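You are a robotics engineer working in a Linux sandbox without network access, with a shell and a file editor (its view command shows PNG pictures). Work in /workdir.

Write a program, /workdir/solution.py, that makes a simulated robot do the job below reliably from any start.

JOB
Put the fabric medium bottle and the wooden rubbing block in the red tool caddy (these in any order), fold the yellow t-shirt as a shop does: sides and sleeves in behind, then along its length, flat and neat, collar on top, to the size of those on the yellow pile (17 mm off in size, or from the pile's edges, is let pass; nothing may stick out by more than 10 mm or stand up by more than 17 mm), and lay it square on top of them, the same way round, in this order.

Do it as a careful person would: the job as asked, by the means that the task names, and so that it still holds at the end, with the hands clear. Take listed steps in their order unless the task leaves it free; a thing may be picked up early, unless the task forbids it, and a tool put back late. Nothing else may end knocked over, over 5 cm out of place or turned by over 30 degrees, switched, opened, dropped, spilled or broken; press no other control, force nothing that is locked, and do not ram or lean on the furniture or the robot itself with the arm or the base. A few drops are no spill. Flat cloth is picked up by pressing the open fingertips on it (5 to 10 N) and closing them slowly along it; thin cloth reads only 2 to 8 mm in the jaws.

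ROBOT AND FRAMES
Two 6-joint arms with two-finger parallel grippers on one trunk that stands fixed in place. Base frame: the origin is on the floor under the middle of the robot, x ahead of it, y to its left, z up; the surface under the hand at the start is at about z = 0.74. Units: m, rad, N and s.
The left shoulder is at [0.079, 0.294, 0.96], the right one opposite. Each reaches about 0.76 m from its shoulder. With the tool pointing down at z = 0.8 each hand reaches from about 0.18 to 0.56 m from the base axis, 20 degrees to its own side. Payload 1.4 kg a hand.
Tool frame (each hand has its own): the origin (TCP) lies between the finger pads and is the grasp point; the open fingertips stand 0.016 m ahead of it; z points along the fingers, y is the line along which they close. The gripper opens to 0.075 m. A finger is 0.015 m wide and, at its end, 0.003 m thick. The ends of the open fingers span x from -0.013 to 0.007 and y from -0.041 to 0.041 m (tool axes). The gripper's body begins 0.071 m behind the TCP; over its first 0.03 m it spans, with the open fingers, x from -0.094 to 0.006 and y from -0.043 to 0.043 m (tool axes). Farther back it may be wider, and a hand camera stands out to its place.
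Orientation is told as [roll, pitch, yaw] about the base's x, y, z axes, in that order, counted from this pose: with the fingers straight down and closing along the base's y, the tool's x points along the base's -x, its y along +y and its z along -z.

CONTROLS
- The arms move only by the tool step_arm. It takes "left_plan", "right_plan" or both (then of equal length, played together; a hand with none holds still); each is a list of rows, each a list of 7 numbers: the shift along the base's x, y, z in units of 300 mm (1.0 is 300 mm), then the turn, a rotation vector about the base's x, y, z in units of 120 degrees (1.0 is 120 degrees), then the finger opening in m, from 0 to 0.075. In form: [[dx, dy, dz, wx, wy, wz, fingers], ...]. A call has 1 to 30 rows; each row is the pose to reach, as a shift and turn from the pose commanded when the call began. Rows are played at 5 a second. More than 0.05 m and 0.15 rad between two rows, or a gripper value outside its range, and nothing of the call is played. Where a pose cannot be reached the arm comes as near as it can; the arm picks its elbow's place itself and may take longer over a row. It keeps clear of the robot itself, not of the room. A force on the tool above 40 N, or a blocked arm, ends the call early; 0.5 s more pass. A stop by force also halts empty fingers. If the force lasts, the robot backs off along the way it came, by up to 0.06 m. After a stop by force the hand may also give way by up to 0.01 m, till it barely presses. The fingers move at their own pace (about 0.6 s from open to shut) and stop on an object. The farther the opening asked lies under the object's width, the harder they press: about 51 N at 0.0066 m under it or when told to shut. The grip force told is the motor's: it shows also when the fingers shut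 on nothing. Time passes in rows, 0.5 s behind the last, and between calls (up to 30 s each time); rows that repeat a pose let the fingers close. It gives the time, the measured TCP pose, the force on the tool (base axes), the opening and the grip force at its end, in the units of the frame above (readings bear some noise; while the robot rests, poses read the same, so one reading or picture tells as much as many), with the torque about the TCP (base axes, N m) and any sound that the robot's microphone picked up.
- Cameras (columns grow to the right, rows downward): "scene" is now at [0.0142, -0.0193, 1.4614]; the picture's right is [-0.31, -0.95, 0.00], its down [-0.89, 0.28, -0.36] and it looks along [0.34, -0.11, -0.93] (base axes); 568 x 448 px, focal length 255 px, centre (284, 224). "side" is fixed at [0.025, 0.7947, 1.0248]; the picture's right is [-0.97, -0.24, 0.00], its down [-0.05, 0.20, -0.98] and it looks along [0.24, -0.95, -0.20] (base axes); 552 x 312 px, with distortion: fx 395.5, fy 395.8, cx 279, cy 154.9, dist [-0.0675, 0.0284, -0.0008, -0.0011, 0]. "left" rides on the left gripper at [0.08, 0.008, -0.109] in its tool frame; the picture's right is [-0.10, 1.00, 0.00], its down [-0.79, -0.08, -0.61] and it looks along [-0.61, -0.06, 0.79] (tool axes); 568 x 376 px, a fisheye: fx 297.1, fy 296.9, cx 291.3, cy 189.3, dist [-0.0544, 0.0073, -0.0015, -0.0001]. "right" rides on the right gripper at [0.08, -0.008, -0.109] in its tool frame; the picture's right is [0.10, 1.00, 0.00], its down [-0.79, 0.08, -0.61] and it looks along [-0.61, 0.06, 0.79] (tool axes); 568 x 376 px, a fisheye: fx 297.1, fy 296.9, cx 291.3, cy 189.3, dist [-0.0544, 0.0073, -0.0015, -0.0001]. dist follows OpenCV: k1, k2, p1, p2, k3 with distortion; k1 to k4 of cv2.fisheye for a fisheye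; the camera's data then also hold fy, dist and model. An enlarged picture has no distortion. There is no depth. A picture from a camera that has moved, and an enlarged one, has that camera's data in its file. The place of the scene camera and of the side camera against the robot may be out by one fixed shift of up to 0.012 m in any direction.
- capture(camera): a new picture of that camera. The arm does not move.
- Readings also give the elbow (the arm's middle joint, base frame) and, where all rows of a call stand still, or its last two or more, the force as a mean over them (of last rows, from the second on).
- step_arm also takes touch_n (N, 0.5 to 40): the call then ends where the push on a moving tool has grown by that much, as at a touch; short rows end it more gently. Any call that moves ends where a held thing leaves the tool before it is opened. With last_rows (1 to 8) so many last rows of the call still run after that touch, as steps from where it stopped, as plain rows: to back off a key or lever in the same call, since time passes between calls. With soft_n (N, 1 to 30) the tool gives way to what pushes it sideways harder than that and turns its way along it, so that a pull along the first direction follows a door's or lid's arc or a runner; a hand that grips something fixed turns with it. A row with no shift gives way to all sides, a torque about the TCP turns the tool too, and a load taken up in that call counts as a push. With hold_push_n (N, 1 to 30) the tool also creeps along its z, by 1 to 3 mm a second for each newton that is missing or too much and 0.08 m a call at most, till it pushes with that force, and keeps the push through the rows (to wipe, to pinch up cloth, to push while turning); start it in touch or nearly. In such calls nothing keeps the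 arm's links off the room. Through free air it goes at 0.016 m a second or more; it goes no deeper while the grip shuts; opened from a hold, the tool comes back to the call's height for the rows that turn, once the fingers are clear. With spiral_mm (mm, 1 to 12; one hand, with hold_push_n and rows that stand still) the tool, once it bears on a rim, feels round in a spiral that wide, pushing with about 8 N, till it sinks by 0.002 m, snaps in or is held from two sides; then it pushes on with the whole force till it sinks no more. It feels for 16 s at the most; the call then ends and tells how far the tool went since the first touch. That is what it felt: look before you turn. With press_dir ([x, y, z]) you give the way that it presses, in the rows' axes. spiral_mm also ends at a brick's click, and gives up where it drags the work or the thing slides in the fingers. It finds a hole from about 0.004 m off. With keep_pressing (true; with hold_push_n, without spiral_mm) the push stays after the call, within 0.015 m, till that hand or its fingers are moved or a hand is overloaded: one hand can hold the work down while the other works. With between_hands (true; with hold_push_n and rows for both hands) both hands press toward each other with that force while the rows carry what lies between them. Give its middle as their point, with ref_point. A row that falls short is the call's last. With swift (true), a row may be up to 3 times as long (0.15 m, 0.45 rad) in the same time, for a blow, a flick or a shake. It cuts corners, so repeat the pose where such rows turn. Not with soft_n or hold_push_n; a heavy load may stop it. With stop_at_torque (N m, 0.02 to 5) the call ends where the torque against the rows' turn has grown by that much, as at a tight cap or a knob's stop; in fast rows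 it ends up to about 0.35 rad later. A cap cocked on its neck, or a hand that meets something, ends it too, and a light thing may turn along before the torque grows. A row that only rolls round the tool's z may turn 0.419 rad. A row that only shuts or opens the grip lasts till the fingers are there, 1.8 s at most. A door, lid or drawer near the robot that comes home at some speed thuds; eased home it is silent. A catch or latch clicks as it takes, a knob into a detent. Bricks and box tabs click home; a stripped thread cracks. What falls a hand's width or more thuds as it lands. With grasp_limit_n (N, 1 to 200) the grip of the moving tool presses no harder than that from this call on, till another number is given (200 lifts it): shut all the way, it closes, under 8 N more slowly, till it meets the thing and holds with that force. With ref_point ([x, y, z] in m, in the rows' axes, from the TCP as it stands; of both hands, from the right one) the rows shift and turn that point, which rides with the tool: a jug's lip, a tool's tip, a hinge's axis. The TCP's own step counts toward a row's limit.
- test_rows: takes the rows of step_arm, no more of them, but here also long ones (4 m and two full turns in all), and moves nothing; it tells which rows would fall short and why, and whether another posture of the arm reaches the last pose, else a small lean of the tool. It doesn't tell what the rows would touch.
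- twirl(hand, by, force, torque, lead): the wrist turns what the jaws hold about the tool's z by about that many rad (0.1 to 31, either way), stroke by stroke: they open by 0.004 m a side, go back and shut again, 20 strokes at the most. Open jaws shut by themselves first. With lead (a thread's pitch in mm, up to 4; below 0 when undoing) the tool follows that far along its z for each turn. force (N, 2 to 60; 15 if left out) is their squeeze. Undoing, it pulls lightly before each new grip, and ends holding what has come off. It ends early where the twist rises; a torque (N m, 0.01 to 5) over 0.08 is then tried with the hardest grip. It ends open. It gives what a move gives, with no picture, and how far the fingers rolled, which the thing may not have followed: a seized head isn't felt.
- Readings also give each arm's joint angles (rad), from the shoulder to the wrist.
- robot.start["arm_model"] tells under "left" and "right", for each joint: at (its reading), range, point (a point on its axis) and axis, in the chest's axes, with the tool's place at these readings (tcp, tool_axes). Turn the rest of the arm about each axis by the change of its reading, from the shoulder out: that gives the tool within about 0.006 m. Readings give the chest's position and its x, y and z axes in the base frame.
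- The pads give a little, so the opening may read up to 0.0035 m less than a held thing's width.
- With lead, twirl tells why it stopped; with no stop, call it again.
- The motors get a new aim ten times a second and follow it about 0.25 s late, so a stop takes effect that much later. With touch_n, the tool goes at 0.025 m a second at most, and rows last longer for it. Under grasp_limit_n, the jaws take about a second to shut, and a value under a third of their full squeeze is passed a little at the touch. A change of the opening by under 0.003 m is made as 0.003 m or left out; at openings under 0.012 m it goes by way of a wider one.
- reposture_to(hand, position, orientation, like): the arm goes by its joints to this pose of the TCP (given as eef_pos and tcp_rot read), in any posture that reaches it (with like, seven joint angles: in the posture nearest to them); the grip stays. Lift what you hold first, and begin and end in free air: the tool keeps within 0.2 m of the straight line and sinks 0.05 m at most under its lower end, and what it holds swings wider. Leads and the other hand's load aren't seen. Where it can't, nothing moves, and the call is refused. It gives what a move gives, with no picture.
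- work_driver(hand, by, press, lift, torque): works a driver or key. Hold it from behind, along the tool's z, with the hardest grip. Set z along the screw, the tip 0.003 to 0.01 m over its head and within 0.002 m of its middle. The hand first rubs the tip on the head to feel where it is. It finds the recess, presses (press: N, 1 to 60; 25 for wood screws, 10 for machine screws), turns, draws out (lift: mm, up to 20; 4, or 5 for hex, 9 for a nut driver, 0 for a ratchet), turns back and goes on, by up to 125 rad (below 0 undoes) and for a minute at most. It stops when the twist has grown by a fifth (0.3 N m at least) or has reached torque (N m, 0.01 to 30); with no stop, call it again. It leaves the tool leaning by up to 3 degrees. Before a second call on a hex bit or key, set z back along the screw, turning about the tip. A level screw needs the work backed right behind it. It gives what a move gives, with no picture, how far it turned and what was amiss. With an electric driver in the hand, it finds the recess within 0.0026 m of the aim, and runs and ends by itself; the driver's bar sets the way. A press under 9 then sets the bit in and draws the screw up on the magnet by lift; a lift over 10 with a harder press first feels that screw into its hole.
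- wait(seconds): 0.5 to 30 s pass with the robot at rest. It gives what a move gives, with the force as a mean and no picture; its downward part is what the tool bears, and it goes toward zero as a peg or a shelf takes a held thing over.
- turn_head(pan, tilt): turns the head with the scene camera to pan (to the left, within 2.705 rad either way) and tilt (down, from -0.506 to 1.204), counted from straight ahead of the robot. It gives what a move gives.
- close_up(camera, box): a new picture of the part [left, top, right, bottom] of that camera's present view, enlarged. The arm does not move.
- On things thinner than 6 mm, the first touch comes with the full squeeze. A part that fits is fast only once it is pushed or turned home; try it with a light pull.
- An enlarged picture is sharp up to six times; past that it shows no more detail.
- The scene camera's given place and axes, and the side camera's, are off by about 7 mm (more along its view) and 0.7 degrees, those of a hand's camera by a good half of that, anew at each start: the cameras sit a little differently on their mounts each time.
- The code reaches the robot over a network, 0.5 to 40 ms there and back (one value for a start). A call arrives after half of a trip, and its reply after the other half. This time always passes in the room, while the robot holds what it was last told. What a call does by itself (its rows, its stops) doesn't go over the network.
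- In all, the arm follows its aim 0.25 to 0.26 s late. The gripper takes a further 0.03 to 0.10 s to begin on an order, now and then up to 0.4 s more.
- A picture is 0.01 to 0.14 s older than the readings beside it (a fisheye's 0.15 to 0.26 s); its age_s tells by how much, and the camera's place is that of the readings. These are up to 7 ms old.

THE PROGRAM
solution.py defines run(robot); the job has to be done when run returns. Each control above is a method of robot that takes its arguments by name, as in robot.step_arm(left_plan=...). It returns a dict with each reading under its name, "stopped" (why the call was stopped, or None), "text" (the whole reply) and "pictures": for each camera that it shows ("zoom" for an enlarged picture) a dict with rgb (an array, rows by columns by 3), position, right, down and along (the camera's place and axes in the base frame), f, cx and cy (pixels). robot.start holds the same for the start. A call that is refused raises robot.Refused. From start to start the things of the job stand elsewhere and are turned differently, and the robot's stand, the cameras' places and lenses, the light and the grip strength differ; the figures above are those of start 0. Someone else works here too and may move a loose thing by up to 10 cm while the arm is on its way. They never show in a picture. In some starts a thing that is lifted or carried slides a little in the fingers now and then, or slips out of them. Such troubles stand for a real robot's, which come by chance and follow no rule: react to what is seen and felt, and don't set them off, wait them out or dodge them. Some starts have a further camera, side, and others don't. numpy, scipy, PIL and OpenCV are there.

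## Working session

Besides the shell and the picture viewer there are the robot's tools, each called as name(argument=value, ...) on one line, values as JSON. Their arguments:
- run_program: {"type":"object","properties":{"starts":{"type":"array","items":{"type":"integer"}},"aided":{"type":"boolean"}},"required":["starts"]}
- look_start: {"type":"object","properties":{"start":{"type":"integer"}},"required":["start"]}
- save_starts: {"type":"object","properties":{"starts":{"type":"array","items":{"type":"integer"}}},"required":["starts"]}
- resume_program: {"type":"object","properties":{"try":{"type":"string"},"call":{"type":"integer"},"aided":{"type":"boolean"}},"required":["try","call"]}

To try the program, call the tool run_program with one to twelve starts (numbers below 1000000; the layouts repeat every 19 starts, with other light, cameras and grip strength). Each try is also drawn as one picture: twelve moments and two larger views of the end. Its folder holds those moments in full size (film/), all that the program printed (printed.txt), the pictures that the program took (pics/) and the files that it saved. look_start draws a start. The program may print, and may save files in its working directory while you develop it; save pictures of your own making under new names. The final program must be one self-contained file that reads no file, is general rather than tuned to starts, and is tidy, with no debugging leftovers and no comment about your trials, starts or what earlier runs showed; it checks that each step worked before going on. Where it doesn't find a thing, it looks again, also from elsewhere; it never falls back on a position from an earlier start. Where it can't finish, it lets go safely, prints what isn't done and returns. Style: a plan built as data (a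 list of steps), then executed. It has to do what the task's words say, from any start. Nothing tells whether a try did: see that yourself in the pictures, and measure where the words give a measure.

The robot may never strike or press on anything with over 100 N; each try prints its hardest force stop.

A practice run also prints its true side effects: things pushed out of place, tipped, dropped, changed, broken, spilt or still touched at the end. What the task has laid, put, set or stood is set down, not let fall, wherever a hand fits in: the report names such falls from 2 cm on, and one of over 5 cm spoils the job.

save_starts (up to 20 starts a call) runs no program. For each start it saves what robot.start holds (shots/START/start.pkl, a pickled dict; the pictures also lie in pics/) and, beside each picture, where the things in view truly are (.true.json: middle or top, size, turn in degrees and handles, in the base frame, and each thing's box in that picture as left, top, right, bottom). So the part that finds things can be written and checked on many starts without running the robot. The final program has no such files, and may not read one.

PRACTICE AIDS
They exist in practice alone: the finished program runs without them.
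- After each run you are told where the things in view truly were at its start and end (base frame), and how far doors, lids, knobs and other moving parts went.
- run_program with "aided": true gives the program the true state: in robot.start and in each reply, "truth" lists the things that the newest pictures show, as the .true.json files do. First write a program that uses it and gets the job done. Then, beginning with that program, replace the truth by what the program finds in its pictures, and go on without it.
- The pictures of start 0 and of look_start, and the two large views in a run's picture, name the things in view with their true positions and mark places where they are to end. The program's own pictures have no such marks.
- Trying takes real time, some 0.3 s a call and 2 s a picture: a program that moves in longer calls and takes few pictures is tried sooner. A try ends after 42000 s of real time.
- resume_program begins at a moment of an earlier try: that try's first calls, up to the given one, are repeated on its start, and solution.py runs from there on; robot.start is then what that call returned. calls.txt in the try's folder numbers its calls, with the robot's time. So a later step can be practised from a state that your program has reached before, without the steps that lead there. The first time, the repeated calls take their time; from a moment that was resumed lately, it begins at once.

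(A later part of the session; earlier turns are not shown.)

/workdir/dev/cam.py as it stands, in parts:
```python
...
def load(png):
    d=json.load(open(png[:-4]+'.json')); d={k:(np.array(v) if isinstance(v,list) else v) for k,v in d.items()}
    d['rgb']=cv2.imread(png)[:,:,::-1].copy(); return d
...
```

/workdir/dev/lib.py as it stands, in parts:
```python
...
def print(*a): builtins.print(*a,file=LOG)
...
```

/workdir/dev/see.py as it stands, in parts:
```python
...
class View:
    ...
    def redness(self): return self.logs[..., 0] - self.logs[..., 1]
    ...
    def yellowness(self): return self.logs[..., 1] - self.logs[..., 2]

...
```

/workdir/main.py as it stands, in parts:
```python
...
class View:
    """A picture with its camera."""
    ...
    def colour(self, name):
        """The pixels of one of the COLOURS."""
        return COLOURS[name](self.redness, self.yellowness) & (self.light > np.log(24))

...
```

View /workdir/runs/013_start18/film.png

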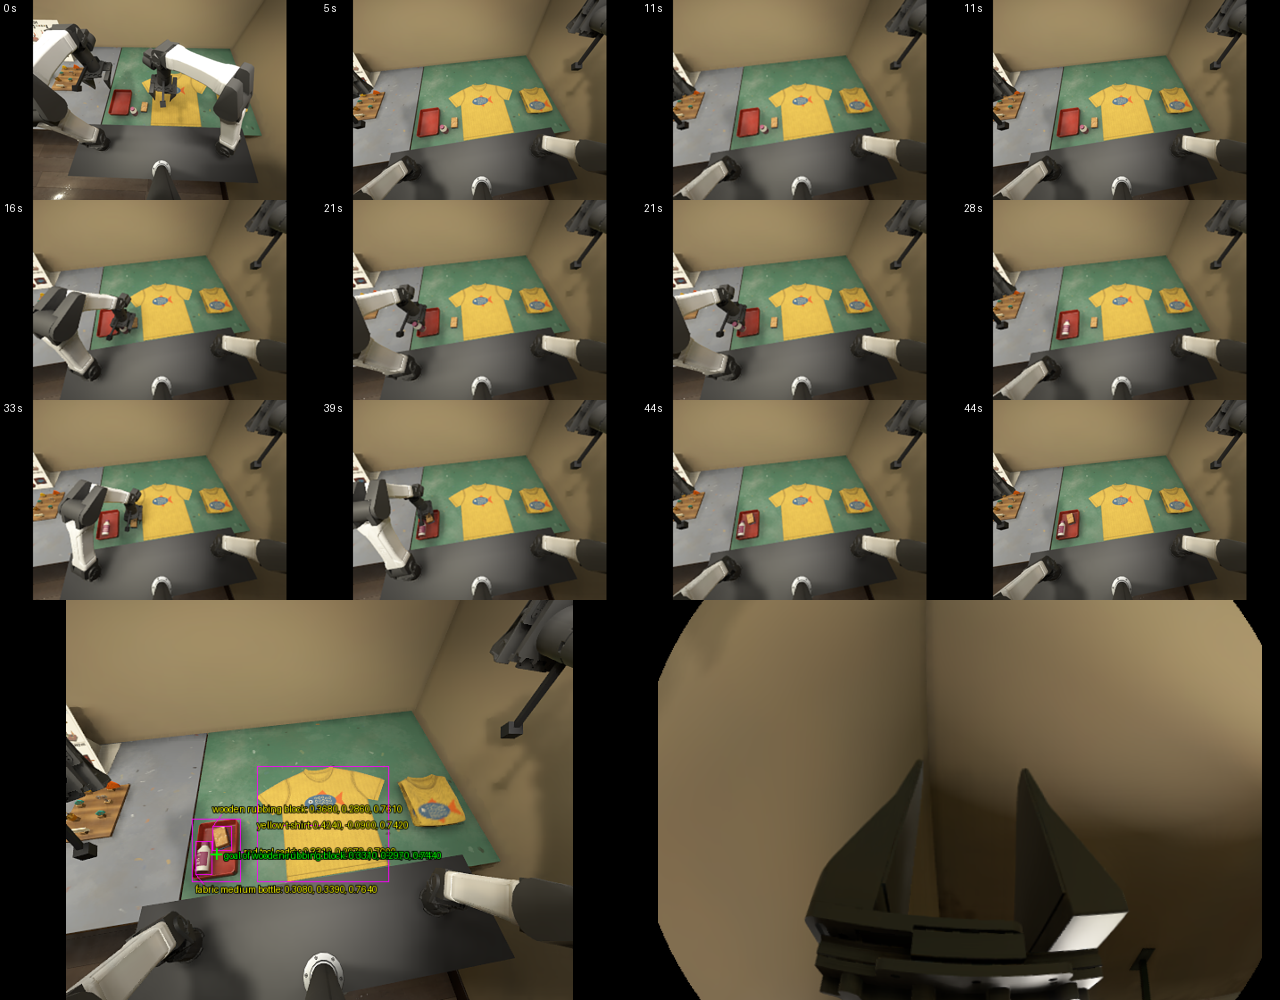

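```bash
cd /workdir && for s in 7 10 2; do echo == $s; grep -v "TRUTH\|^saved" runs/013_start$s/log.txt | cut -c1-170; done; ls runs/013_start7/pics
```

```text
== 7
===== 0 look over the table
#1 t=3.3 rt=10 move<park n=12 L p=[0.3772 0.4204 1.1172] e=[-3  0 -3] lean=[16 59  0] F=[3.2, 1.1, 3.7] w=0.0451 g=0.0
#1 t=3.3 rt=10 move<park n=12 R p=[ 0.418  -0.4212  1.2732] e=[-2 -1 -7] lean=[-16  79   1] F=[2.1, -0.3, 5.4] w=0.0451 g=0.0
#2 t=4.5 rt=12 survey turn_head {'pan': -0.15, 'tilt': 1.0}
#3 t=None rt=13 look_round<survey capture {'camera': 'scene'}
#4 t=None rt=15 look<survey close_up {'camera': 'scene', 'box': [216, 134, 437, 301]}
   > register (array([ 0.0052,  0.0036, -0.002 , -0.0037,  0.0062, -0.0037]), 1496)
#5 t=8.1 rt=25 move<survey n=12 L p=[ 0.3962 -0.0268  0.8801] e=[ 2 -2  0] lean=[-29   3  -3] F=[-2.2, 2.1, -0.3] w=0.0451 g=0.1
#5 t=8.1 rt=25 move<survey n=12 R p=[ 0.5781 -0.3041  0.8812] e=[3 0 1] lean=[ 0 21  0] F=[-11.7, 0.3, -2.3] w=0.0451 g=0.0
#6 t=None rt=27 hand_view<sight capture {'camera': 'left'}
   > register (array([ 0.0025,  0.0012, -0.0087,  0.067 ,  0.0476,  0.0283]), 700)
#7 t=None rt=29 hand_view<sight capture {'camera': 'right'}
   > register (array([ 0.0025,  0.0089,  0.001 , -0.0282, -0.0353,  0.0096]), 1026)
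#8 t=11.5 rt=38 move<park n=13 L p=[0.3781 0.423  1.1163] e=[-2  3 -4] lean=[16 59  0] F=[0.4, 0.2, -1.0] w=0.0451 g=0.0
#8 t=11.5 rt=38 move<park n=13 R p=[ 0.4202 -0.422   1.2746] e=[ 0 -2 -5] lean=[-16  79   0] F=[-0.3, 1.4, -2.3] w=0.0451 g=0.0
#9 t=None rt=39 look_round<survey capture {'camera': 'scene'}
#10 t=None rt=41 look<survey close_up {'camera': 'scene', 'box': [371, 166, 506, 264]}
   > find_print Frame(origin=array([ 0.3842, -0.5481]), angle=-7.865363234144979)
   > find_pile Frame(origin=array([ 0.4385, -0.5717]), angle=-7.865363234144979)
offsets {'left': array([-0.    , -0.0039, -0.0087]), 'right': array([0.    , 0.0039, 0.001 ])}
===== 1 put the bottle in the caddy
#11 t=None rt=42 look<look_for close_up {'camera': 'scene', 'box': [119, 159, 302, 321]}
   > find_caddy Frame(origin=array([0.444 , 0.2014]), angle=0.0)
   > look_for Frame(origin=array([0.3953, 0.083 ]), angle=0.0)
#12 t=14.6 rt=48 move<hover_over n=10 L p=[0.4029 0.0786 0.8748] e=[ 5 -3  0] lean=[-23   0   0] F=[-7.3, 5.1, -1.0] w=0.075 g=0.1
#13 t=None rt=49 hand_view<hover_over capture {'camera': 'left'}
   > hover_over Frame(origin=array([0.3967, 0.0656]), angle=0.0)
#14 t=16.2 rt=53 move<carry_to_caddy n=5 L p=[0.3982 0.0664 0.7796] e=[-1  2  4] lean=[-24  -2   0] F=[-1.0, -0.6, 2.2] w=0.075 g=0.1
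#15 t=17.0 rt=55 settle<carry_to_caddy n=1 L p=[0.401  0.0635 0.7749] e=[1 1 3] lean=[-25  -1   0] F=[-0.4, 0.9, 1.7] w=0.075 g=0.0
#16 t=19.3 rt=63 grip<carry_to_caddy n=1 L p=[0.4015 0.0631 0.7741] e=[1 0 2] lean=[-25  -1   0] F=[0.5, 0.1, 2.2] w=0.0379 g=27.5
#17 t=21.7 rt=73 move<carry_to_caddy n=9 L p=[0.3966 0.2257 0.8386] e=[ 0  0 -1] lean=[-9 -1  0] F=[7.9, -1.2, -2.2] w=0.0377 g=27.4
#18 t=22.6 rt=77 move<carry_to_caddy n=2 L p=[0.3953 0.227  0.7953] e=[-1  1  3] lean=[-10  -1   0] F=[-0.3, 0.6, 2.3] w=0.0377 g=27.4
#19 t=24.4 rt=86 carry_to_caddy<put_in_caddy n=4 L p=[0.3977 0.2271 0.7764] e=[1 1 0] lean=[-10  -1   0] F=[-0.4, -0.2, 2.3] w=0.0377 g=27.5
    ! stopped in row 4 (left hand): the force on the tool changed by as much as was asked; the commanded pose now lies on the row's line, as far along as the tool got ["s
#20 t=25.3 rt=89 grip<carry_to_caddy n=1 L p=[0.3977 0.227  0.7765] e=[1 1 0] lean=[-10  -1   0] F=[0.6, -0.4, 0.9] w=0.0578 g=0.0
#21 t=28.3 rt=99 move<park n=12 L p=[0.3764 0.4193 1.1155] e=[-4 -1 -5] lean=[16 59  0] F=[2.2, 0.2, 3.0] w=0.0449 g=0.0
#22 t=None rt=100 look<look_for close_up {'camera': 'scene', 'box': [119, 159, 302, 321]}
   > find_caddy Frame(origin=array([0.444 , 0.2014]), angle=0.0)
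   > look_for Frame(origin=array([0.3927, 0.2408]), angle=0.0)
offsets {'left': array([-0.    , -0.0039, -0.0087]), 'right': array([0.    , 0.0039, 0.001 ])}
===== 2 put the block in the caddy
#23 t=None rt=102 look<look_for close_up {'camera': 'scene', 'box': [119, 159, 302, 321]}
   > find_caddy Frame(origin=array([0.444 , 0.2014]), angle=0.0)
   > look_for Frame(origin=array([0.4834, 0.0308]), angle=38.65980529785156)
#24 t=31.4 rt=110 move<hover_over n=11 L p=[0.4911 0.0355 0.8382] e=[ 6  3 -2] lean=[37  1 -3] F=[-7.9, 4.8, -2.9] w=0.0619 g=0.1
#25 t=None rt=112 hand_view<hover_over capture {'camera': 'left'}
   > hover_over None
#26 t=34.8 rt=121 move<park n=13 L p=[0.3744 0.4233 1.1174] e=[-6  3 -3] lean=[18 59  0] F=[2.5, 0.5, 4.6] w=0.0449 g=0.0
#27 t=None rt=123 look<look_for close_up {'camera': 'scene', 'box': [119, 159, 302, 321]}
   > find_caddy Frame(origin=array([0.444 , 0.2014]), angle=0.0)
   > look_for Frame(origin=array([0.4834, 0.0309]), angle=38.65980911254883)
#28 t=37.9 rt=132 move<hover_over n=11 L p=[0.4876 0.0354 0.838 ] e=[ 2  3 -2] lean=[38  0 -3] F=[-9.5, 4.8, -0.1] w=0.0619 g=0.1
#29 t=None rt=134 hand_view<hover_over capture {'camera': 'left'}
#30 t=39.4 rt=138 move<hover_over n=3 L p=[0.5021 0.0095 0.8407] e=[-2 -1  1] lean=[36 16 -3] F=[-8.4, 6.1, 0.0] w=0.0619 g=0.1
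#31 t=None rt=140 hand_view<hover_over capture {'camera': 'left'}
   > hover_over Frame(origin=array([0.4989, 0.0143]), angle=37.23483657836914)
#32 t=41.5 rt=145 move<carry_to_caddy n=6 L p=[0.5032 0.0177 0.7499] e=[0 0 1] lean=[38  9  0] F=[-1.8, 1.8, 1.5] w=0.0619 g=0.1
#33 t=43.0 rt=161 grip<carry_to_caddy n=1 L p=[0.5034 0.0175 0.7492] e=[0 0 1] lean=[38  9  0] F=[9.5, -4.5, 1.5] w=0.0417 g=26.7
#34 t=45.4 rt=177 move<carry_to_caddy n=9 L p=[0.4829 0.2045 0.8087] e=[-1  2 -4] lean=[14  9  1] F=[6.4, -1.3, -1.9] w=0.0417 g=26.7
#35 t=46.3 rt=182 move<carry_to_caddy n=2 L p=[0.4828 0.2059 0.7656] e=[-2  3  1] lean=[13  9  1] F=[0.0, 0.4, 2.0] w=0.0417 g=26.3
#36 t=48.0 rt=190 carry_to_caddy<put_in_caddy n=4 L p=[0.4846 0.2035 0.7501] e=[0 1 0] lean=[13  9  1] F=[-5.9, 1.7, -0.5] w=0.0417 g=25.8
    ! stopped in row 4 (left hand): the force on the tool changed by as much as was asked; the commanded pose now lies on the row's line, as far along as the tool got ["s
#37 t=48.9 rt=194 grip<carry_to_caddy n=1 L p=[0.4847 0.2042 0.7503] e=[0 2 0] lean=[13  9  1] F=[2.0, -0.2, -0.2] w=0.0576 g=0.0
#38 t=51.6 rt=202 move<park n=11 L p=[0.3765 0.4212 1.1156] e=[-4  1 -4] lean=[17 59  0] F=[2.2, -0.4, 3.3] w=0.0445 g=0.0
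#39 t=None rt=203 look<look_for close_up {'camera': 'scene', 'box': [119, 159, 302, 321]}
   > find_caddy Frame(origin=array([0.444 , 0.2014]), angle=0.0)
   > look_for Frame(origin=array([0.4619, 0.2158]), angle=14.03624439239502)
offsets {'left': array([-0.    , -0.0039, -0.0087]), 'right': array([0.    , 0.0039, 0.001 ])}
{'name': 'fabric medium bottle', 'centre': [0.393, 0.234, 0.794], 'size': [0.04, 0.04, 0.1], 'yaw': -72.0, 'tilt': 0, 'foot_top_z': [0.744, 0.844]}
{'name': 'wooden rubbing block', 'centre': [0.464, 0.208, 0.761], 'size': [0.042, 0.07, 0.034], 'yaw': -76.0, 'tilt': 0, 'foot_top_z': [0.744, 0.778]}
{'name': 'red tool caddy', 'centre': [0.448, 0.195, 0.76], 'size': [0.13, 0.19, 0.04], 'yaw': -90.0, 'tilt': 0, 'foot_top_z': [0.74, 0.78]}
== 10
===== 0 look over the table
#1 t=3.0 rt=7 move<park n=12 L p=[0.3741 0.4206 1.1136] e=[-6  1 -6] lean=[16 58  0] F=[3.4, 0.9, 3.0] w=0.045 g=0.1
#1 t=3.0 rt=7 move<park n=12 R p=[ 0.4167 -0.4212  1.2703] e=[ -3  -1 -10] lean=[-16  78   1] F=[-0.4, 0.4, -3.5] w=0.045 g=0.0
#2 t=4.2 rt=9 survey turn_head {'pan': -0.15, 'tilt': 1.0}
#3 t=None rt=11 look_round<survey capture {'camera': 'scene'}
#4 t=None rt=12 look<survey close_up {'camera': 'scene', 'box': [228, 149, 440, 310]}
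   > register (array([ 0.0053, -0.0043, -0.0179,  0.0006, -0.0028, -0.0014]), 1516)
#5 t=7.5 rt=19 move<survey n=12 L p=[ 0.352  -0.0481  0.8795] e=[ 9 -6 -1] lean=[-30   3   0] F=[-4.2, 4.7, -1.5] w=0.045 g=0.1
#5 t=7.5 rt=19 move<survey n=12 R p=[ 0.5258 -0.3203  0.8819] e=[3 2 2] lean=[ 0 21  1] F=[-8.0, 0.5, -2.4] w=0.045 g=0.1
#6 t=None rt=21 hand_view<sight capture {'camera': 'left'}
   > register (array([ 0.0125,  0.0038,  0.002 ,  0.0058, -0.0062,  0.0326]), 1464)
#7 t=None rt=23 hand_view<sight capture {'camera': 'right'}
   > register (array([-0.005 ,  0.0014, -0.0068, -0.0181,  0.0587, -0.0127]), 1146)
#8 t=10.9 rt=30 move<park n=13 L p=[0.3756 0.42   1.1135] e=[-4  0 -6] lean=[16 58  0] F=[-1.0, 0.0, -3.8] w=0.045 g=0.1
#8 t=10.9 rt=30 move<park n=13 R p=[ 0.4186 -0.4223  1.2747] e=[-1 -2 -5] lean=[-15  79  -1] F=[-1.7, 2.2, -2.9] w=0.045 g=0.1
#9 t=None rt=32 look_round<survey capture {'camera': 'scene'}
#10 t=None rt=33 look<survey close_up {'camera': 'scene', 'box': [367, 185, 503, 284]}
   > find_print Frame(origin=array([ 0.309 , -0.5232]), angle=-8.266075391942252)
   > find_pile Frame(origin=array([ 0.3631, -0.5473]), angle=-8.266075391942252)
offsets {'left': array([0.0088, 0.0012, 0.002 ]), 'right': array([-0.0088, -0.0012, -0.0068])}
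===== 1 put the bottle in the caddy
#11 t=None rt=35 look<look_for close_up {'camera': 'scene', 'box': [135, 173, 313, 332]}
   > find_caddy Frame(origin=array([0.39  , 0.1884]), angle=0.0)
   > look_for Frame(origin=array([0.324 , 0.0086]), angle=0.0)
#12 t=14.3 rt=43 move<hover_over n=11 L p=[0.3314 0.0036 0.8738] e=[ 5 -3 -1] lean=[-34   1   0] F=[-4.1, 3.9, -0.8] w=0.075 g=0.0
#13 t=None rt=45 hand_view<hover_over capture {'camera': 'left'}
   > hover_over Frame(origin=array([0.3281, 0.0065]), angle=0.0)
#14 t=15.9 rt=48 move<carry_to_caddy n=5 L p=[0.3283 0.0086 0.779 ] e=[-2  4  3] lean=[-33  -2   1] F=[-0.9, -0.8, 2.1] w=0.075 g=0.1
#15 t=16.6 rt=50 settle<carry_to_caddy n=1 L p=[0.3322 0.0034 0.7742] e=[0 2 1] lean=[-33  -1   1] F=[-4.9, 5.9, 2.1] w=0.075 g=0.0
#16 t=18.8 rt=57 grip<carry_to_caddy n=1 L p=[0.333  0.0028 0.7729] e=[1 1 0] lean=[-33  -1   0] F=[-3.6, 3.8, -0.4] w=0.0381 g=26.6
#17 t=21.3 rt=68 move<carry_to_caddy n=10 L p=[0.3403 0.2136 0.8376] e=[-2  1 -2] lean=[-10  -2   1] F=[5.6, -1.9, -1.7] w=0.0381 g=26.3
#18 t=22.2 rt=72 move<carry_to_caddy n=2 L p=[0.3401 0.2152 0.7945] e=[-3  2  3] lean=[-10  -2   1] F=[-0.6, -0.3, 1.4] w=0.0381 g=25.6
#19 t=24.0 rt=81 carry_to_caddy<put_in_caddy n=4 L p=[0.3417 0.2144 0.774 ] e=[-1  2  0] lean=[-10  -1   1] F=[-0.7, -0.1, 1.4] w=0.0381 g=26.2
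    ! stopped in row 4 (left hand): the force on the tool changed by as much as was asked; the commanded pose now lies on the row's line, as far along as the tool got ["s
#20 t=24.9 rt=84 grip<carry_to_caddy n=1 L p=[0.342  0.2143 0.7743] e=[-1  1  0] lean=[-10  -1   0] F=[-4.3, 0.8, 1.4] w=0.0582 g=0.1
#21 t=27.9 rt=93 move<park n=12 L p=[0.3755 0.4209 1.1128] e=[-4  1 -7] lean=[16 58  0] F=[0.2, -0.3, -2.2] w=0.045 g=0.0
#22 t=None rt=95 look<look_for close_up {'camera': 'scene', 'box': [135, 173, 313, 332]}
   > find_caddy Frame(origin=array([0.39  , 0.1884]), angle=0.0)
   > look_for Frame(origin=array([0.3285, 0.2107]), angle=0.0)
offsets {'left': array([0.0088, 0.0012, 0.002 ]), 'right': array([-0.0088, -0.0012, -0.0068])}
===== 2 put the block in the caddy
#23 t=None rt=97 look<look_for close_up {'camera': 'scene', 'box': [135, 173, 313, 332]}
   > find_caddy Frame(origin=array([0.39  , 0.1884]), angle=0.0)
   > look_for Frame(origin=array([0.4237, 0.0078]), angle=19.440034866333008)
#24 t=31.2 rt=105 move<hover_over n=12 L p=[0.4326 0.0091 0.8397] e=[6 0 0] lean=[19  1 -1] F=[-5.5, 2.9, -0.3] w=0.0621 g=0.0
#25 t=None rt=107 hand_view<hover_over capture {'camera': 'left'}
   > hover_over Frame(origin=array([ 0.426 , -0.0008]), angle=18.79988670349121)
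#26 t=32.9 rt=114 move<carry_to_caddy n=5 L p=[0.4257 0.0032 0.7518] e=[-3  3  4] lean=[19 -1  1] F=[-1.2, 0.0, 2.1] w=0.0621 g=0.1
#27 t=33.6 rt=132 settle<carry_to_caddy n=1 L p=[ 0.433  -0.0024  0.7469] e=[1 1 3] lean=[19 -1  0] F=[-9.5, 6.8, 2.8] w=0.0621 g=0.0
#28 t=34.3 rt=151 settle<carry_to_caddy n=1 L p=[ 0.4293 -0.0016  0.7465] e=[ 2 -1  1] lean=[19 -1  0] F=[7.5, -5.3, 2.4] w=0.0621 g=0.1
#29 t=36.1 rt=189 grip<carry_to_caddy n=1 L p=[ 0.4283 -0.0018  0.7459] e=[ 1 -1  1] lean=[19 -1 -1] F=[-5.6, 4.6, 1.1] w=0.0417 g=27.5
#30 t=38.6 rt=213 move<carry_to_caddy n=10 L p=[0.4245 0.1887 0.8108] e=[-3  0 -1] lean=[13 -2  0] F=[7.8, -2.0, -2.5] w=0.0417 g=27.5
#31 t=39.5 rt=217 move<carry_to_caddy n=2 L p=[0.4236 0.1897 0.767 ] e=[-4  1  3] lean=[13 -2  0] F=[0.0, -0.4, 2.2] w=0.0417 g=27.4
#32 t=41.3 rt=225 carry_to_caddy<put_in_caddy n=4 L p=[0.426  0.189  0.7484] e=[-2  0  0] lean=[13 -1  0] F=[-2.8, 0.1, -1.8] w=0.0417 g=27.8
    ! stopped in row 4 (left hand): the force on the tool changed by as much as was asked; the commanded pose now lies on the row's line, as far along as the tool got ["s
#33 t=42.2 rt=227 grip<carry_to_caddy n=1 L p=[0.4261 0.1888 0.7485] e=[-2  0  0] lean=[12 -1  0] F=[0.8, -0.3, -2.8] w=0.0576 g=0.0
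#34 t=44.9 rt=233 move<park n=11 L p=[0.3753 0.4228 1.1149] e=[-5  3 -5] lean=[17 58  0] F=[2.6, 1.7, 3.7] w=0.0447 g=0.0
#35 t=None rt=234 look<look_for close_up {'camera': 'scene', 'box': [135, 173, 313, 332]}
   > find_caddy Frame(origin=array([0.3901, 0.1888]), angle=0.7345209717750549)
   > look_for Frame(origin=array([0.4264, 0.189 ]), angle=14.03624439239502)
offsets {'left': array([0.0088, 0.0012, 0.002 ]), 'right': array([-0.0088, -0.0012, -0.0068])}
{'name': 'fabric medium bottle', 'centre': [0.332, 0.216, 0.794], 'size': [0.04, 0.04, 0.1], 'yaw': -62.0, 'tilt': 0, 'foot_top_z': [0.744, 0.844]}
{'name': 'wooden rubbing block', 'centre': [0.428, 0.193, 0.761], 'size': [0.042, 0.07, 0.034], 'yaw': -76.0, 'tilt': 0, 'foot_top_z': [0.744, 0.778]}
{'name': 'red tool caddy', 'centre': [0.398, 0.195, 0.76], 'size': [0.13, 0.19, 0.04], 'yaw': -90.0, 'tilt': 0, 'foot_top_z': [0.74, 0.78]}
== 2
===== 0 look over the table
#1 t=3.1 rt=10 move<park n=12 L p=[0.3757 0.4209 1.1162] e=[-4  1 -4] lean=[16 59  0] F=[0.6, -1.7, 2.6] w=0.045 g=0.1
#1 t=3.1 rt=10 move<park n=12 R p=[ 0.4201 -0.4206  1.2735] e=[ 0 -1 -7] lean=[-15  79   1] F=[1.7, -0.2, 4.9] w=0.045 g=0.0
#2 t=4.4 rt=13 survey turn_head {'pan': -0.15, 'tilt': 1.0}
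#3 t=None rt=14 look_round<survey capture {'camera': 'scene'}
#4 t=None rt=16 look<survey close_up {'camera': 'scene', 'box': [253, 141, 457, 288]}
   > register (array([ 0.003 , -0.0017, -0.0121, -0.0039, -0.0009,  0.0013]), 1454)
#5 t=8.3 rt=25 move<survey n=14 L p=[ 0.3849 -0.1277  0.8797] e=[-10  10   0] lean=[-30  18  -6] F=[2.4, -3.7, 0.8] w=0.045 g=0.1
#5 t=8.3 rt=25 move<survey n=14 R p=[ 0.5836 -0.4166  0.8839] e=[10  1  4] lean=[-1 22  0] F=[-9.2, 1.5, -1.7] w=0.045 g=0.0
#6 t=None rt=27 hand_view<sight capture {'camera': 'left'}
   > register (array([ 0.0034, -0.0001, -0.0046,  0.0377, -0.0193,  0.0053]), 1276)
#7 t=None rt=29 hand_view<sight capture {'camera': 'right'}
   > register (array([-0.0032,  0.0025, -0.0002,  0.0254,  0.0261, -0.0169]), 1146)
#8 t=12.1 rt=36 move<park n=15 L p=[0.3736 0.4254 1.1173] e=[-6  5 -3] lean=[17 59  0] F=[-1.9, -1.4, -3.3] w=0.045 g=0.0
#8 t=12.1 rt=36 move<park n=15 R p=[ 0.4187 -0.4218  1.2707] e=[-1 -2 -9] lean=[-15  79   0] F=[-1.2, 0.8, -3.2] w=0.045 g=0.0
#9 t=None rt=38 look_round<survey capture {'camera': 'scene'}
#10 t=None rt=39 look<survey close_up {'camera': 'scene', 'box': [391, 172, 522, 261]}
   > find_print Frame(origin=array([ 0.3673, -0.6648]), angle=-0.7273806167890484)
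   > find_pile Frame(origin=array([ 0.4241, -0.6815]), angle=-0.7273806167890484)
offsets {'left': array([ 0.0033, -0.0013, -0.0046]), 'right': array([-0.0033,  0.0013, -0.0002])}
===== 1 put the bottle in the caddy
#11 t=None rt=41 look<look_for close_up {'camera': 'scene', 'box': [180, 163, 341, 307]}
   > find_caddy Frame(origin=array([0.447 , 0.0948]), angle=0.0)
   > look_for Frame(origin=array([ 0.3023, -0.0431]), angle=0.0)
#12 t=15.7 rt=48 move<hover_over n=12 L p=[ 0.3085 -0.0496  0.8757] e=[ 4 -5  1] lean=[-38   1   0] F=[-3.6, 4.5, -1.9] w=0.075 g=0.1
#13 t=None rt=49 hand_view<hover_over capture {'camera': 'left'}
   > hover_over Frame(origin=array([ 0.293 , -0.0354]), angle=0.0)
#14 t=17.4 rt=54 move<carry_to_caddy n=5 L p=[ 0.2927 -0.0341  0.7795] e=[-2  3  4] lean=[-38  -2   1] F=[-0.5, 0.4, 2.3] w=0.075 g=0.0
#15 t=18.1 rt=56 settle<carry_to_caddy n=1 L p=[ 0.2968 -0.0387  0.7736] e=[-1  1  1] lean=[-38  -1   1] F=[-5.3, 5.7, 1.0] w=0.075 g=0.1
#16 t=18.9 rt=58 settle<carry_to_caddy n=1 L p=[ 0.2949 -0.0375  0.7733] e=[-1  1 -1] lean=[-38  -1   0] F=[4.1, -4.1, -0.2] w=0.075 g=0.1
#17 t=20.9 rt=64 grip<carry_to_caddy n=1 L p=[ 0.295  -0.0373  0.7735] e=[-1  1 -1] lean=[-39  -1   1] F=[2.2, -3.4, 0.2] w=0.0383 g=28.6
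#18 t=23.4 rt=76 move<carry_to_caddy n=10 L p=[0.3968 0.1213 0.8331] e=[-3  2 -7] lean=[-10  -1   1] F=[1.1, 0.7, -3.8] w=0.0382 g=27.7
#19 t=24.4 rt=81 move<carry_to_caddy n=2 L p=[0.397  0.1214 0.7926] e=[-3  2  1] lean=[-10  -2   1] F=[0.2, -0.7, 1.4] w=0.0382 g=27.8
#20 t=26.2 rt=88 carry_to_caddy<put_in_caddy n=4 L p=[0.3989 0.1208 0.7736] e=[-1  1  0] lean=[-10  -1   1] F=[-7.6, 4.2, 0.6] w=0.0381 g=27.2
    ! stopped in row 4 (left hand): the force on the tool changed by as much as was asked; the commanded pose now lies on the row's line, as far along as the tool got ["s
#21 t=27.1 rt=92 grip<carry_to_caddy n=1 L p=[0.3995 0.1209 0.7738] e=[0 2 0] lean=[-10  -1   0] F=[-4.7, 2.5, -0.4] w=0.0581 g=0.1
#22 t=30.1 rt=101 move<park n=12 L p=[0.3747 0.4214 1.1173] e=[-5  1 -3] lean=[16 58  0] F=[1.3, 0.2, 3.2] w=0.0451 g=0.1
#23 t=None rt=102 look<look_for close_up {'camera': 'scene', 'box': [180, 163, 341, 307]}
   > find_caddy Frame(origin=array([0.447 , 0.0948]), angle=0.0)
   > look_for Frame(origin=array([0.4101, 0.1192]), angle=0.0)
offsets {'left': array([ 0.0033, -0.0013, -0.0046]), 'right': array([-0.0033,  0.0013, -0.0002])}
===== 2 put the block in the caddy
#24 t=None rt=104 look<look_for close_up {'camera': 'scene', 'box': [180, 163, 341, 307]}
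   > find_caddy Frame(origin=array([0.447 , 0.0948]), angle=0.0)
   > look_for Frame(origin=array([ 0.4564, -0.024 ]), angle=-21.571304321289062)
#25 t=33.8 rt=113 move<hover_over n=12 L p=[ 0.4628 -0.0297  0.8462] e=[ 2 -4  6] lean=[-22  12   0] F=[-10.0, 7.8, -1.5] w=0.0621 g=0.1
#26 t=None rt=115 hand_view<hover_over capture {'camera': 'left'}
   > hover_over Frame(origin=array([ 0.4524, -0.0169]), angle=-21.801406860351562)
#27 t=35.5 rt=120 move<carry_to_caddy n=5 L p=[ 0.4562 -0.0183  0.7513] e=[0 0 3] lean=[-21   5   0] F=[-10.6, 7.2, 1.4] w=0.0621 g=0.1
#28 t=36.8 rt=125 grip<carry_to_caddy n=1 L p=[ 0.4567 -0.0181  0.7517] e=[0 1 3] lean=[-22   5   0] F=[6.6, -6.9, 3.8] w=0.0416 g=30.1
#29 t=38.8 rt=134 move<carry_to_caddy n=7 L p=[0.4819 0.0956 0.8125] e=[-4  0  0] lean=[11  4  0] F=[10.6, -4.5, -1.2] w=0.0416 g=29.7
#30 t=39.8 rt=140 move<carry_to_caddy n=2 L p=[0.4835 0.0963 0.7695] e=[-3  1  5] lean=[12  4  0] F=[-0.4, -0.9, 1.9] w=0.0416 g=29.3
#31 t=41.5 rt=148 carry_to_caddy<put_in_caddy n=4 L p=[0.4844 0.096  0.7539] e=[-2  0  0] lean=[12  5  0] F=[-3.8, 1.7, 0.0] w=0.0415 g=28.9
    ! stopped in row 4 (left hand): the force on the tool changed by as much as was asked; the commanded pose now lies on the row's line, as far along as the tool got ["s
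#32 t=43.0 rt=154 grip<carry_to_caddy n=1 L p=[0.4836 0.096  0.7535] e=[-3  0  0] lean=[12  5  0] F=[4.6, -2.6, 0.1] w=0.0575 g=0.0
#33 t=46.1 rt=165 move<park n=13 L p=[0.3752 0.425  1.1145] e=[-5  5 -6] lean=[17 58  0] F=[2.3, -0.1, 2.1] w=0.0445 g=0.1
#34 t=None rt=166 look<look_for close_up {'camera': 'scene', 'box': [180, 163, 341, 307]}
   > find_caddy Frame(origin=array([0.447 , 0.0948]), angle=0.0)
   > look_for Frame(origin=array([0.4929, 0.0966]), angle=11.689369201660156)
offsets {'left': array([ 0.0033, -0.0013, -0.0046]), 'right': array([-0.0033,  0.0013, -0.0002])}
{'name': 'fabric medium bottle', 'centre': [0.406, 0.119, 0.794], 'size': [0.04, 0.04, 0.1], 'yaw': -81.0, 'tilt': 0, 'foot_top_z': [0.744, 0.844]}
{'name': 'wooden rubbing block', 'centre': [0.488, 0.096, 0.761], 'size': [0.042, 0.07, 0.034], 'yaw': -79.0, 'tilt': 0, 'foot_top_z': [0.744, 0.778]}
{'name': 'red tool caddy', 'centre': [0.448, 0.095, 0.76], 'size': [0.13, 0.19, 0.04], 'yaw': -90.0, 'tilt': 0, 'foot_top_z': [0.74, 0.78]}
000_left.json
000_left.png
000_right.json
000_right.png
000_scene.json
000_scene.png
000_side.json
000_side.png
003_scene.json
003_scene.png
004_zoom.json
004_zoom.png
006_left.json
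006_left.png
007_right.json
007_right.png
010_scene.json
010_scene.png
011_zoom.json
011_zoom.png
012_zoom.json
012_zoom.png
014_left.json
014_left.png
026_zoom.json
026_zoom.png
027_zoom.json
027_zoom.png
029_left.json
029_left.png
032_zoom.json
032_zoom.png
034_left.json
034_left.png
036_left.json
036_left.png
046_zoom.json
046_zoom.png
```

View /workdir/runs/013_start7/film.png

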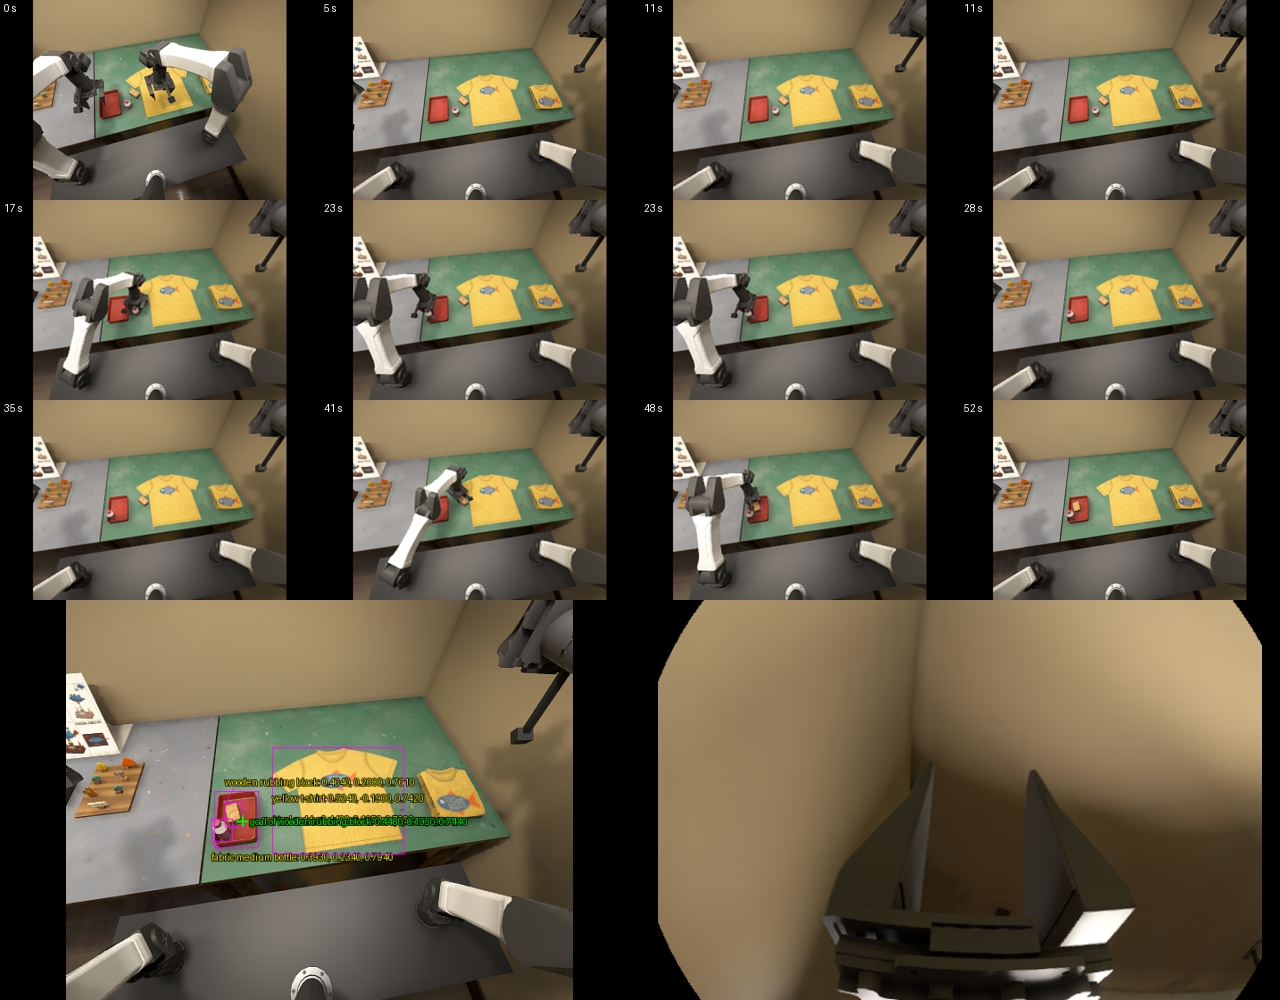

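```bash
cd /workdir && python3 -c "
from PIL import Image
import glob
fs=['runs/013_start7/pics/014_left.png','runs/013_start7/pics/029_left.png','runs/013_start7/pics/036_left.png']
for s in (18,10,2,4):
    fs+=sorted(glob.glob(f'runs/013_start{s}/pics/0[1-9]*_left.png'))[:2]
fs=fs[:9]
W,H=568,376
im=Image.new('RGB',(W*3,H*3))
for i,f in enumerate(fs): im.paste(Image.open(f),((i%3)*W,(i//3)*H))
im.save('dev/t.png'); print(fs)
"
```

```text
['runs/013_start7/pics/014_left.png', 'runs/013_start7/pics/029_left.png', 'runs/013_start7/pics/036_left.png', 'runs/013_start18/pics/014_left.png', 'runs/013_start18/pics/030_left.png', 'runs/013_start10/pics/014_left.png', 'runs/013_start10/pics/029_left.png', 'runs/013_start2/pics/014_left.png', 'runs/013_start2/pics/030_left.png']
```

View /workdir/dev/t.png

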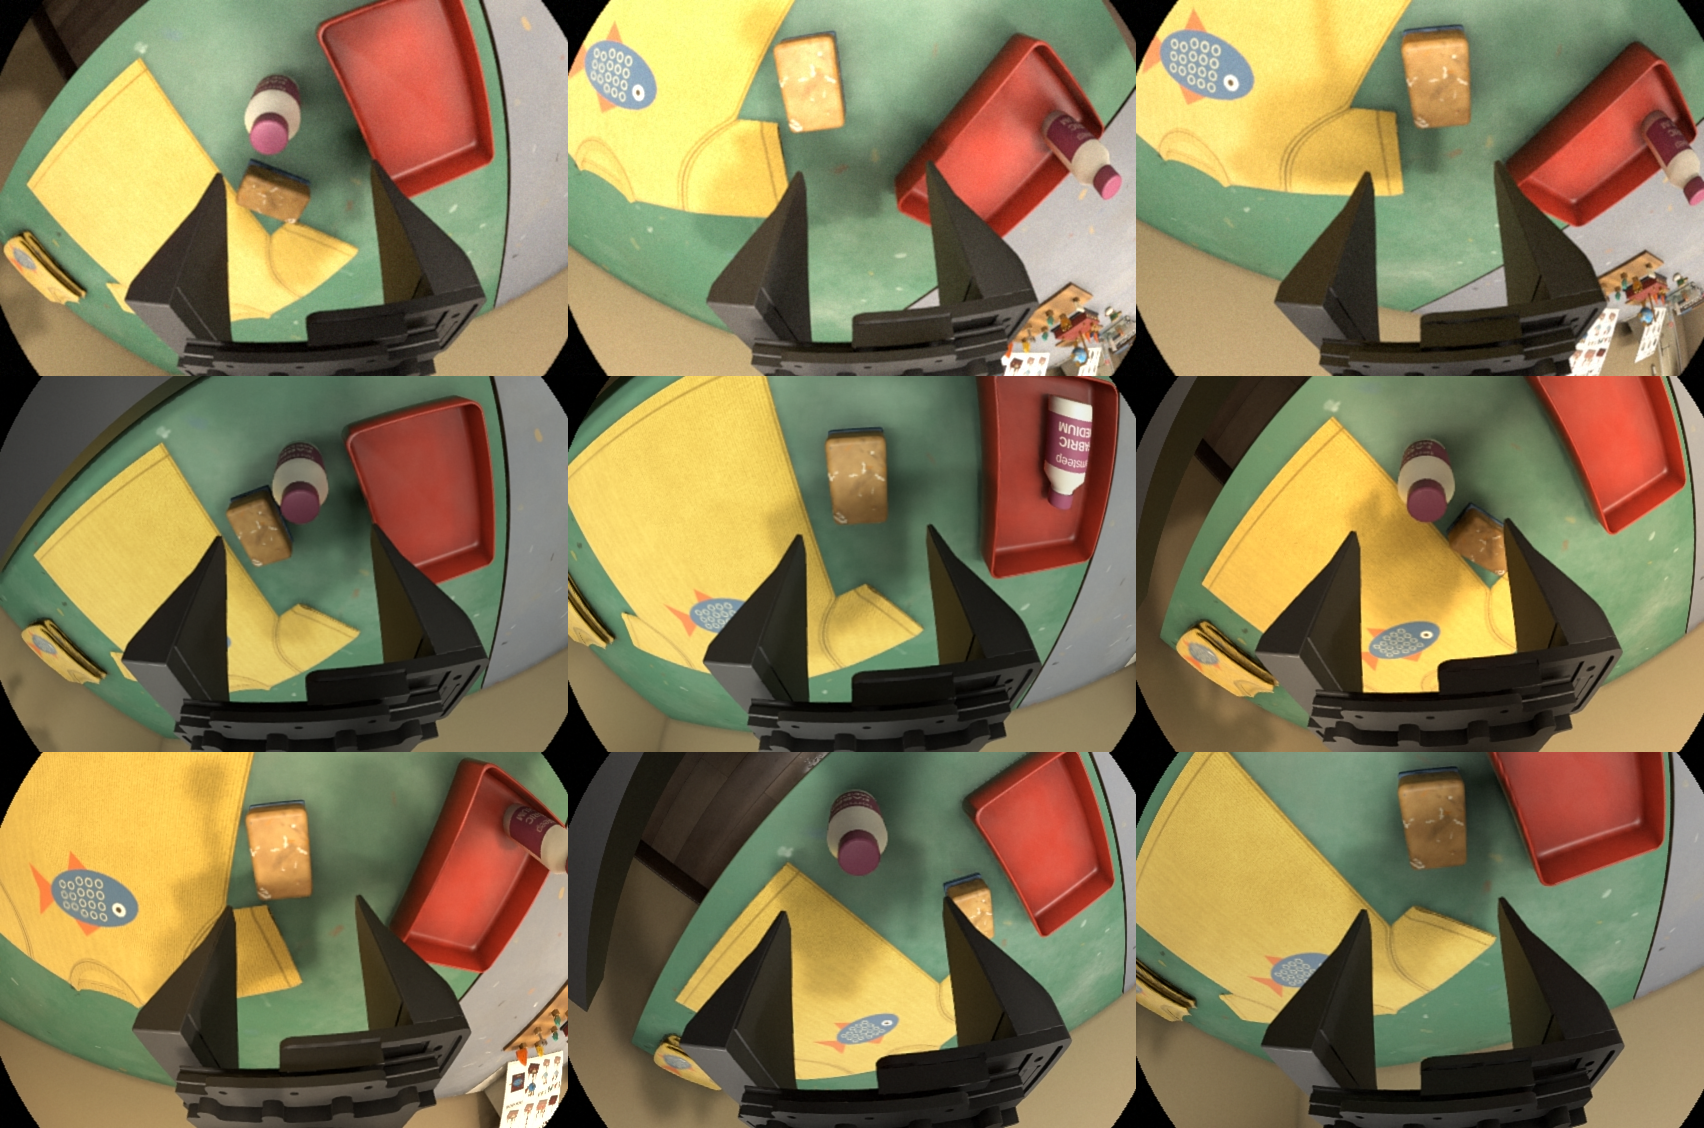

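```bash
cd /workdir && cat dev/an11.py | head -60; cat runs/013_start7/pics/029_left.json | head -40
```

```text
import sys,time,json,glob; sys.path.insert(0,'/workdir/dev')
from cam import load
exec(''.join(open(f).read() for f in sorted(glob.glob('/workdir/src/[abc]_*.py'))))
np.set_printoptions(precision=4,suppress=True,linewidth=170)
def truth(s):
    T={}
    for f in sorted(glob.glob(f'/workdir/shots/{s%19}/pics/*.true.json')):
        d=json.load(open(f))
        for t in (d if isinstance(d,list) else d.get('things',d)):
            n=t['name']
            if 'folded' in n: n='pile' if t['centre'][2]>0.76 else 'pile0'
            T[n]=t
    return T
PT={0:(.338,-.506,-80),4:(.444,-.469,-92),6:(.395,-.537,-95),3:(.321,-.572,-76),5:(.379,-.571,-94)}
if __name__=='__main__':
  for s in range(10):
    L=lambda n:View(load(f'/workdir/runs/005_start{s}/pics/{n}.png'))
    T=truth(s); o=np.array([T['yellow t-shirt']['own_corners'][0][0],T['yellow t-shirt']['centre'][1]])
    t0=time.time(); g=guess_shirt(L('003_scene')); t1=time.time()
    v=L('004_zoom'); f,err=fit_shirt(v,g,tilt=0.02); t2=time.time()
    C=lambda n:(lambda v:v.moved(err,v.position))(L(n))
    f2,_=fit_shirt(C('004_zoom'),f)
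    rel=lambda fr,t,a=None:'None' if fr is None else '%s %.1f'%(((f2.local(fr.origin)+o-t[:2])*1000).round().astype(int),fr.angle-f2.angle-(0 if a is None else a+90))
    v=C('006_zoom'); box=(0.15,0.7,o[1]+0.1,o[1]+0.5)
    out=[rel(fn(v,box),T[n]['centre'],T[n]['yaw']) for fn,n in((find_caddy,'red tool caddy'),(find_bottle,'fabric medium bottle'),(find_block,'wooden rubbing block'))]
    t3=time.time()
    p=find_pile(C('005_zoom'),(o[0]-.05,o[0]+.35,o[1]-.56,o[1]-.2))
    print(s,'guess',(g.origin-o).round(3),g.angle,'fit',(f.origin-o).round(3),round(f.angle,1),(f2.origin-f.origin).round(4),out,'pile',rel(p,PT[s],PT[s][2]) if s in PT else p is not None,'t %.2f %.2f %.2f %.2f'%(t1-t0,t2-t1,t3-t2,time.time()-t3))
{"position": [0.4139, -0.0005, 0.9727], "right": [-0.5295, 0.8465, -0.0559], "down": [0.6444, 0.4442, 0.6224], "along": [0.5516, 0.2936, -0.7807], "f": 297.1, "cx": 291.3, "cy": 189.3, "fy": 296.9, "dist": [-0.0544, 0.0073, -0.0015, -0.0001], "model": "fisheye", "age_s": 0.233}
```

```bash
cd /workdir && cat > dev/an12.py <<'E'
import sys,glob; sys.path.insert(0,'/workdir/dev'); sys.path.insert(0,'/workdir')
from cam import load
from main import *
from PIL import Image
np.set_printoptions(precision=3,suppress=True,linewidth=170)
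for f,(x,y) in (('runs/013_start7/pics/029_left.png',(240,80)),('runs/013_start7/pics/034_left.png',(280,80)),('runs/013_start7/pics/036_left.png',(300,80)),('runs/013_start18/pics/030_left.png',(290,100)),('runs/013_start10/pics/029_left.png',(280,100))):
    p=load(f); v=View(p)
    s=np.s_[y-25:y+25,x-15:x+15]
    q=lambda a:np.percentile(a,[5,50,95])
    print(f,np.median(p['rgb'][s].reshape(-1,3),0),q(v.redness[s]),q(v.yellowness[s]),v.colour('wood')[s].mean())
    m=v.colour('cloth'); print('   cloth',np.median(p['rgb'][m],0),q(v.redness[m]),q(v.yellowness[m]))
E
python3 dev/an12.py
```

```text
runs/013_start7/pics/029_left.png [255. 229. 148.] [-0.066  0.018  0.12 ] [0.31  0.46  0.496] 0.366
   cloth [255. 250. 132.] [-0.085 -0.073  0.118] [0.587 0.657 0.825]
runs/013_start7/pics/034_left.png [179.5 164.  126. ] [-0.229  0.059  0.219] [0.228 0.412 0.619] 0.5073333333333333
   cloth [254. 236. 124.] [-0.051 -0.014  0.128] [0.595 0.668 0.834]
runs/013_start7/pics/036_left.png [219. 164.  97.] [0.144 0.208 0.228] [0.418 0.544 0.581] 0.9986666666666667
   cloth [252. 214. 104.] [-0.018  0.079  0.16 ] [0.57  0.689 0.839]
runs/013_start18/pics/030_left.png [186. 148.  92.] [0.135 0.193 0.249] [0.39  0.495 0.585] 1.0
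   cloth [246. 214. 102.] [0.092 0.111 0.146] [0.624 0.752 0.836]
runs/013_start10/pics/029_left.png [237. 174.  97.] [0.084 0.2   0.218] [0.397 0.518 0.573] 0.97
   cloth [247. 195.  83.] [0.086 0.122 0.162] [0.637 0.804 0.87 ]
```

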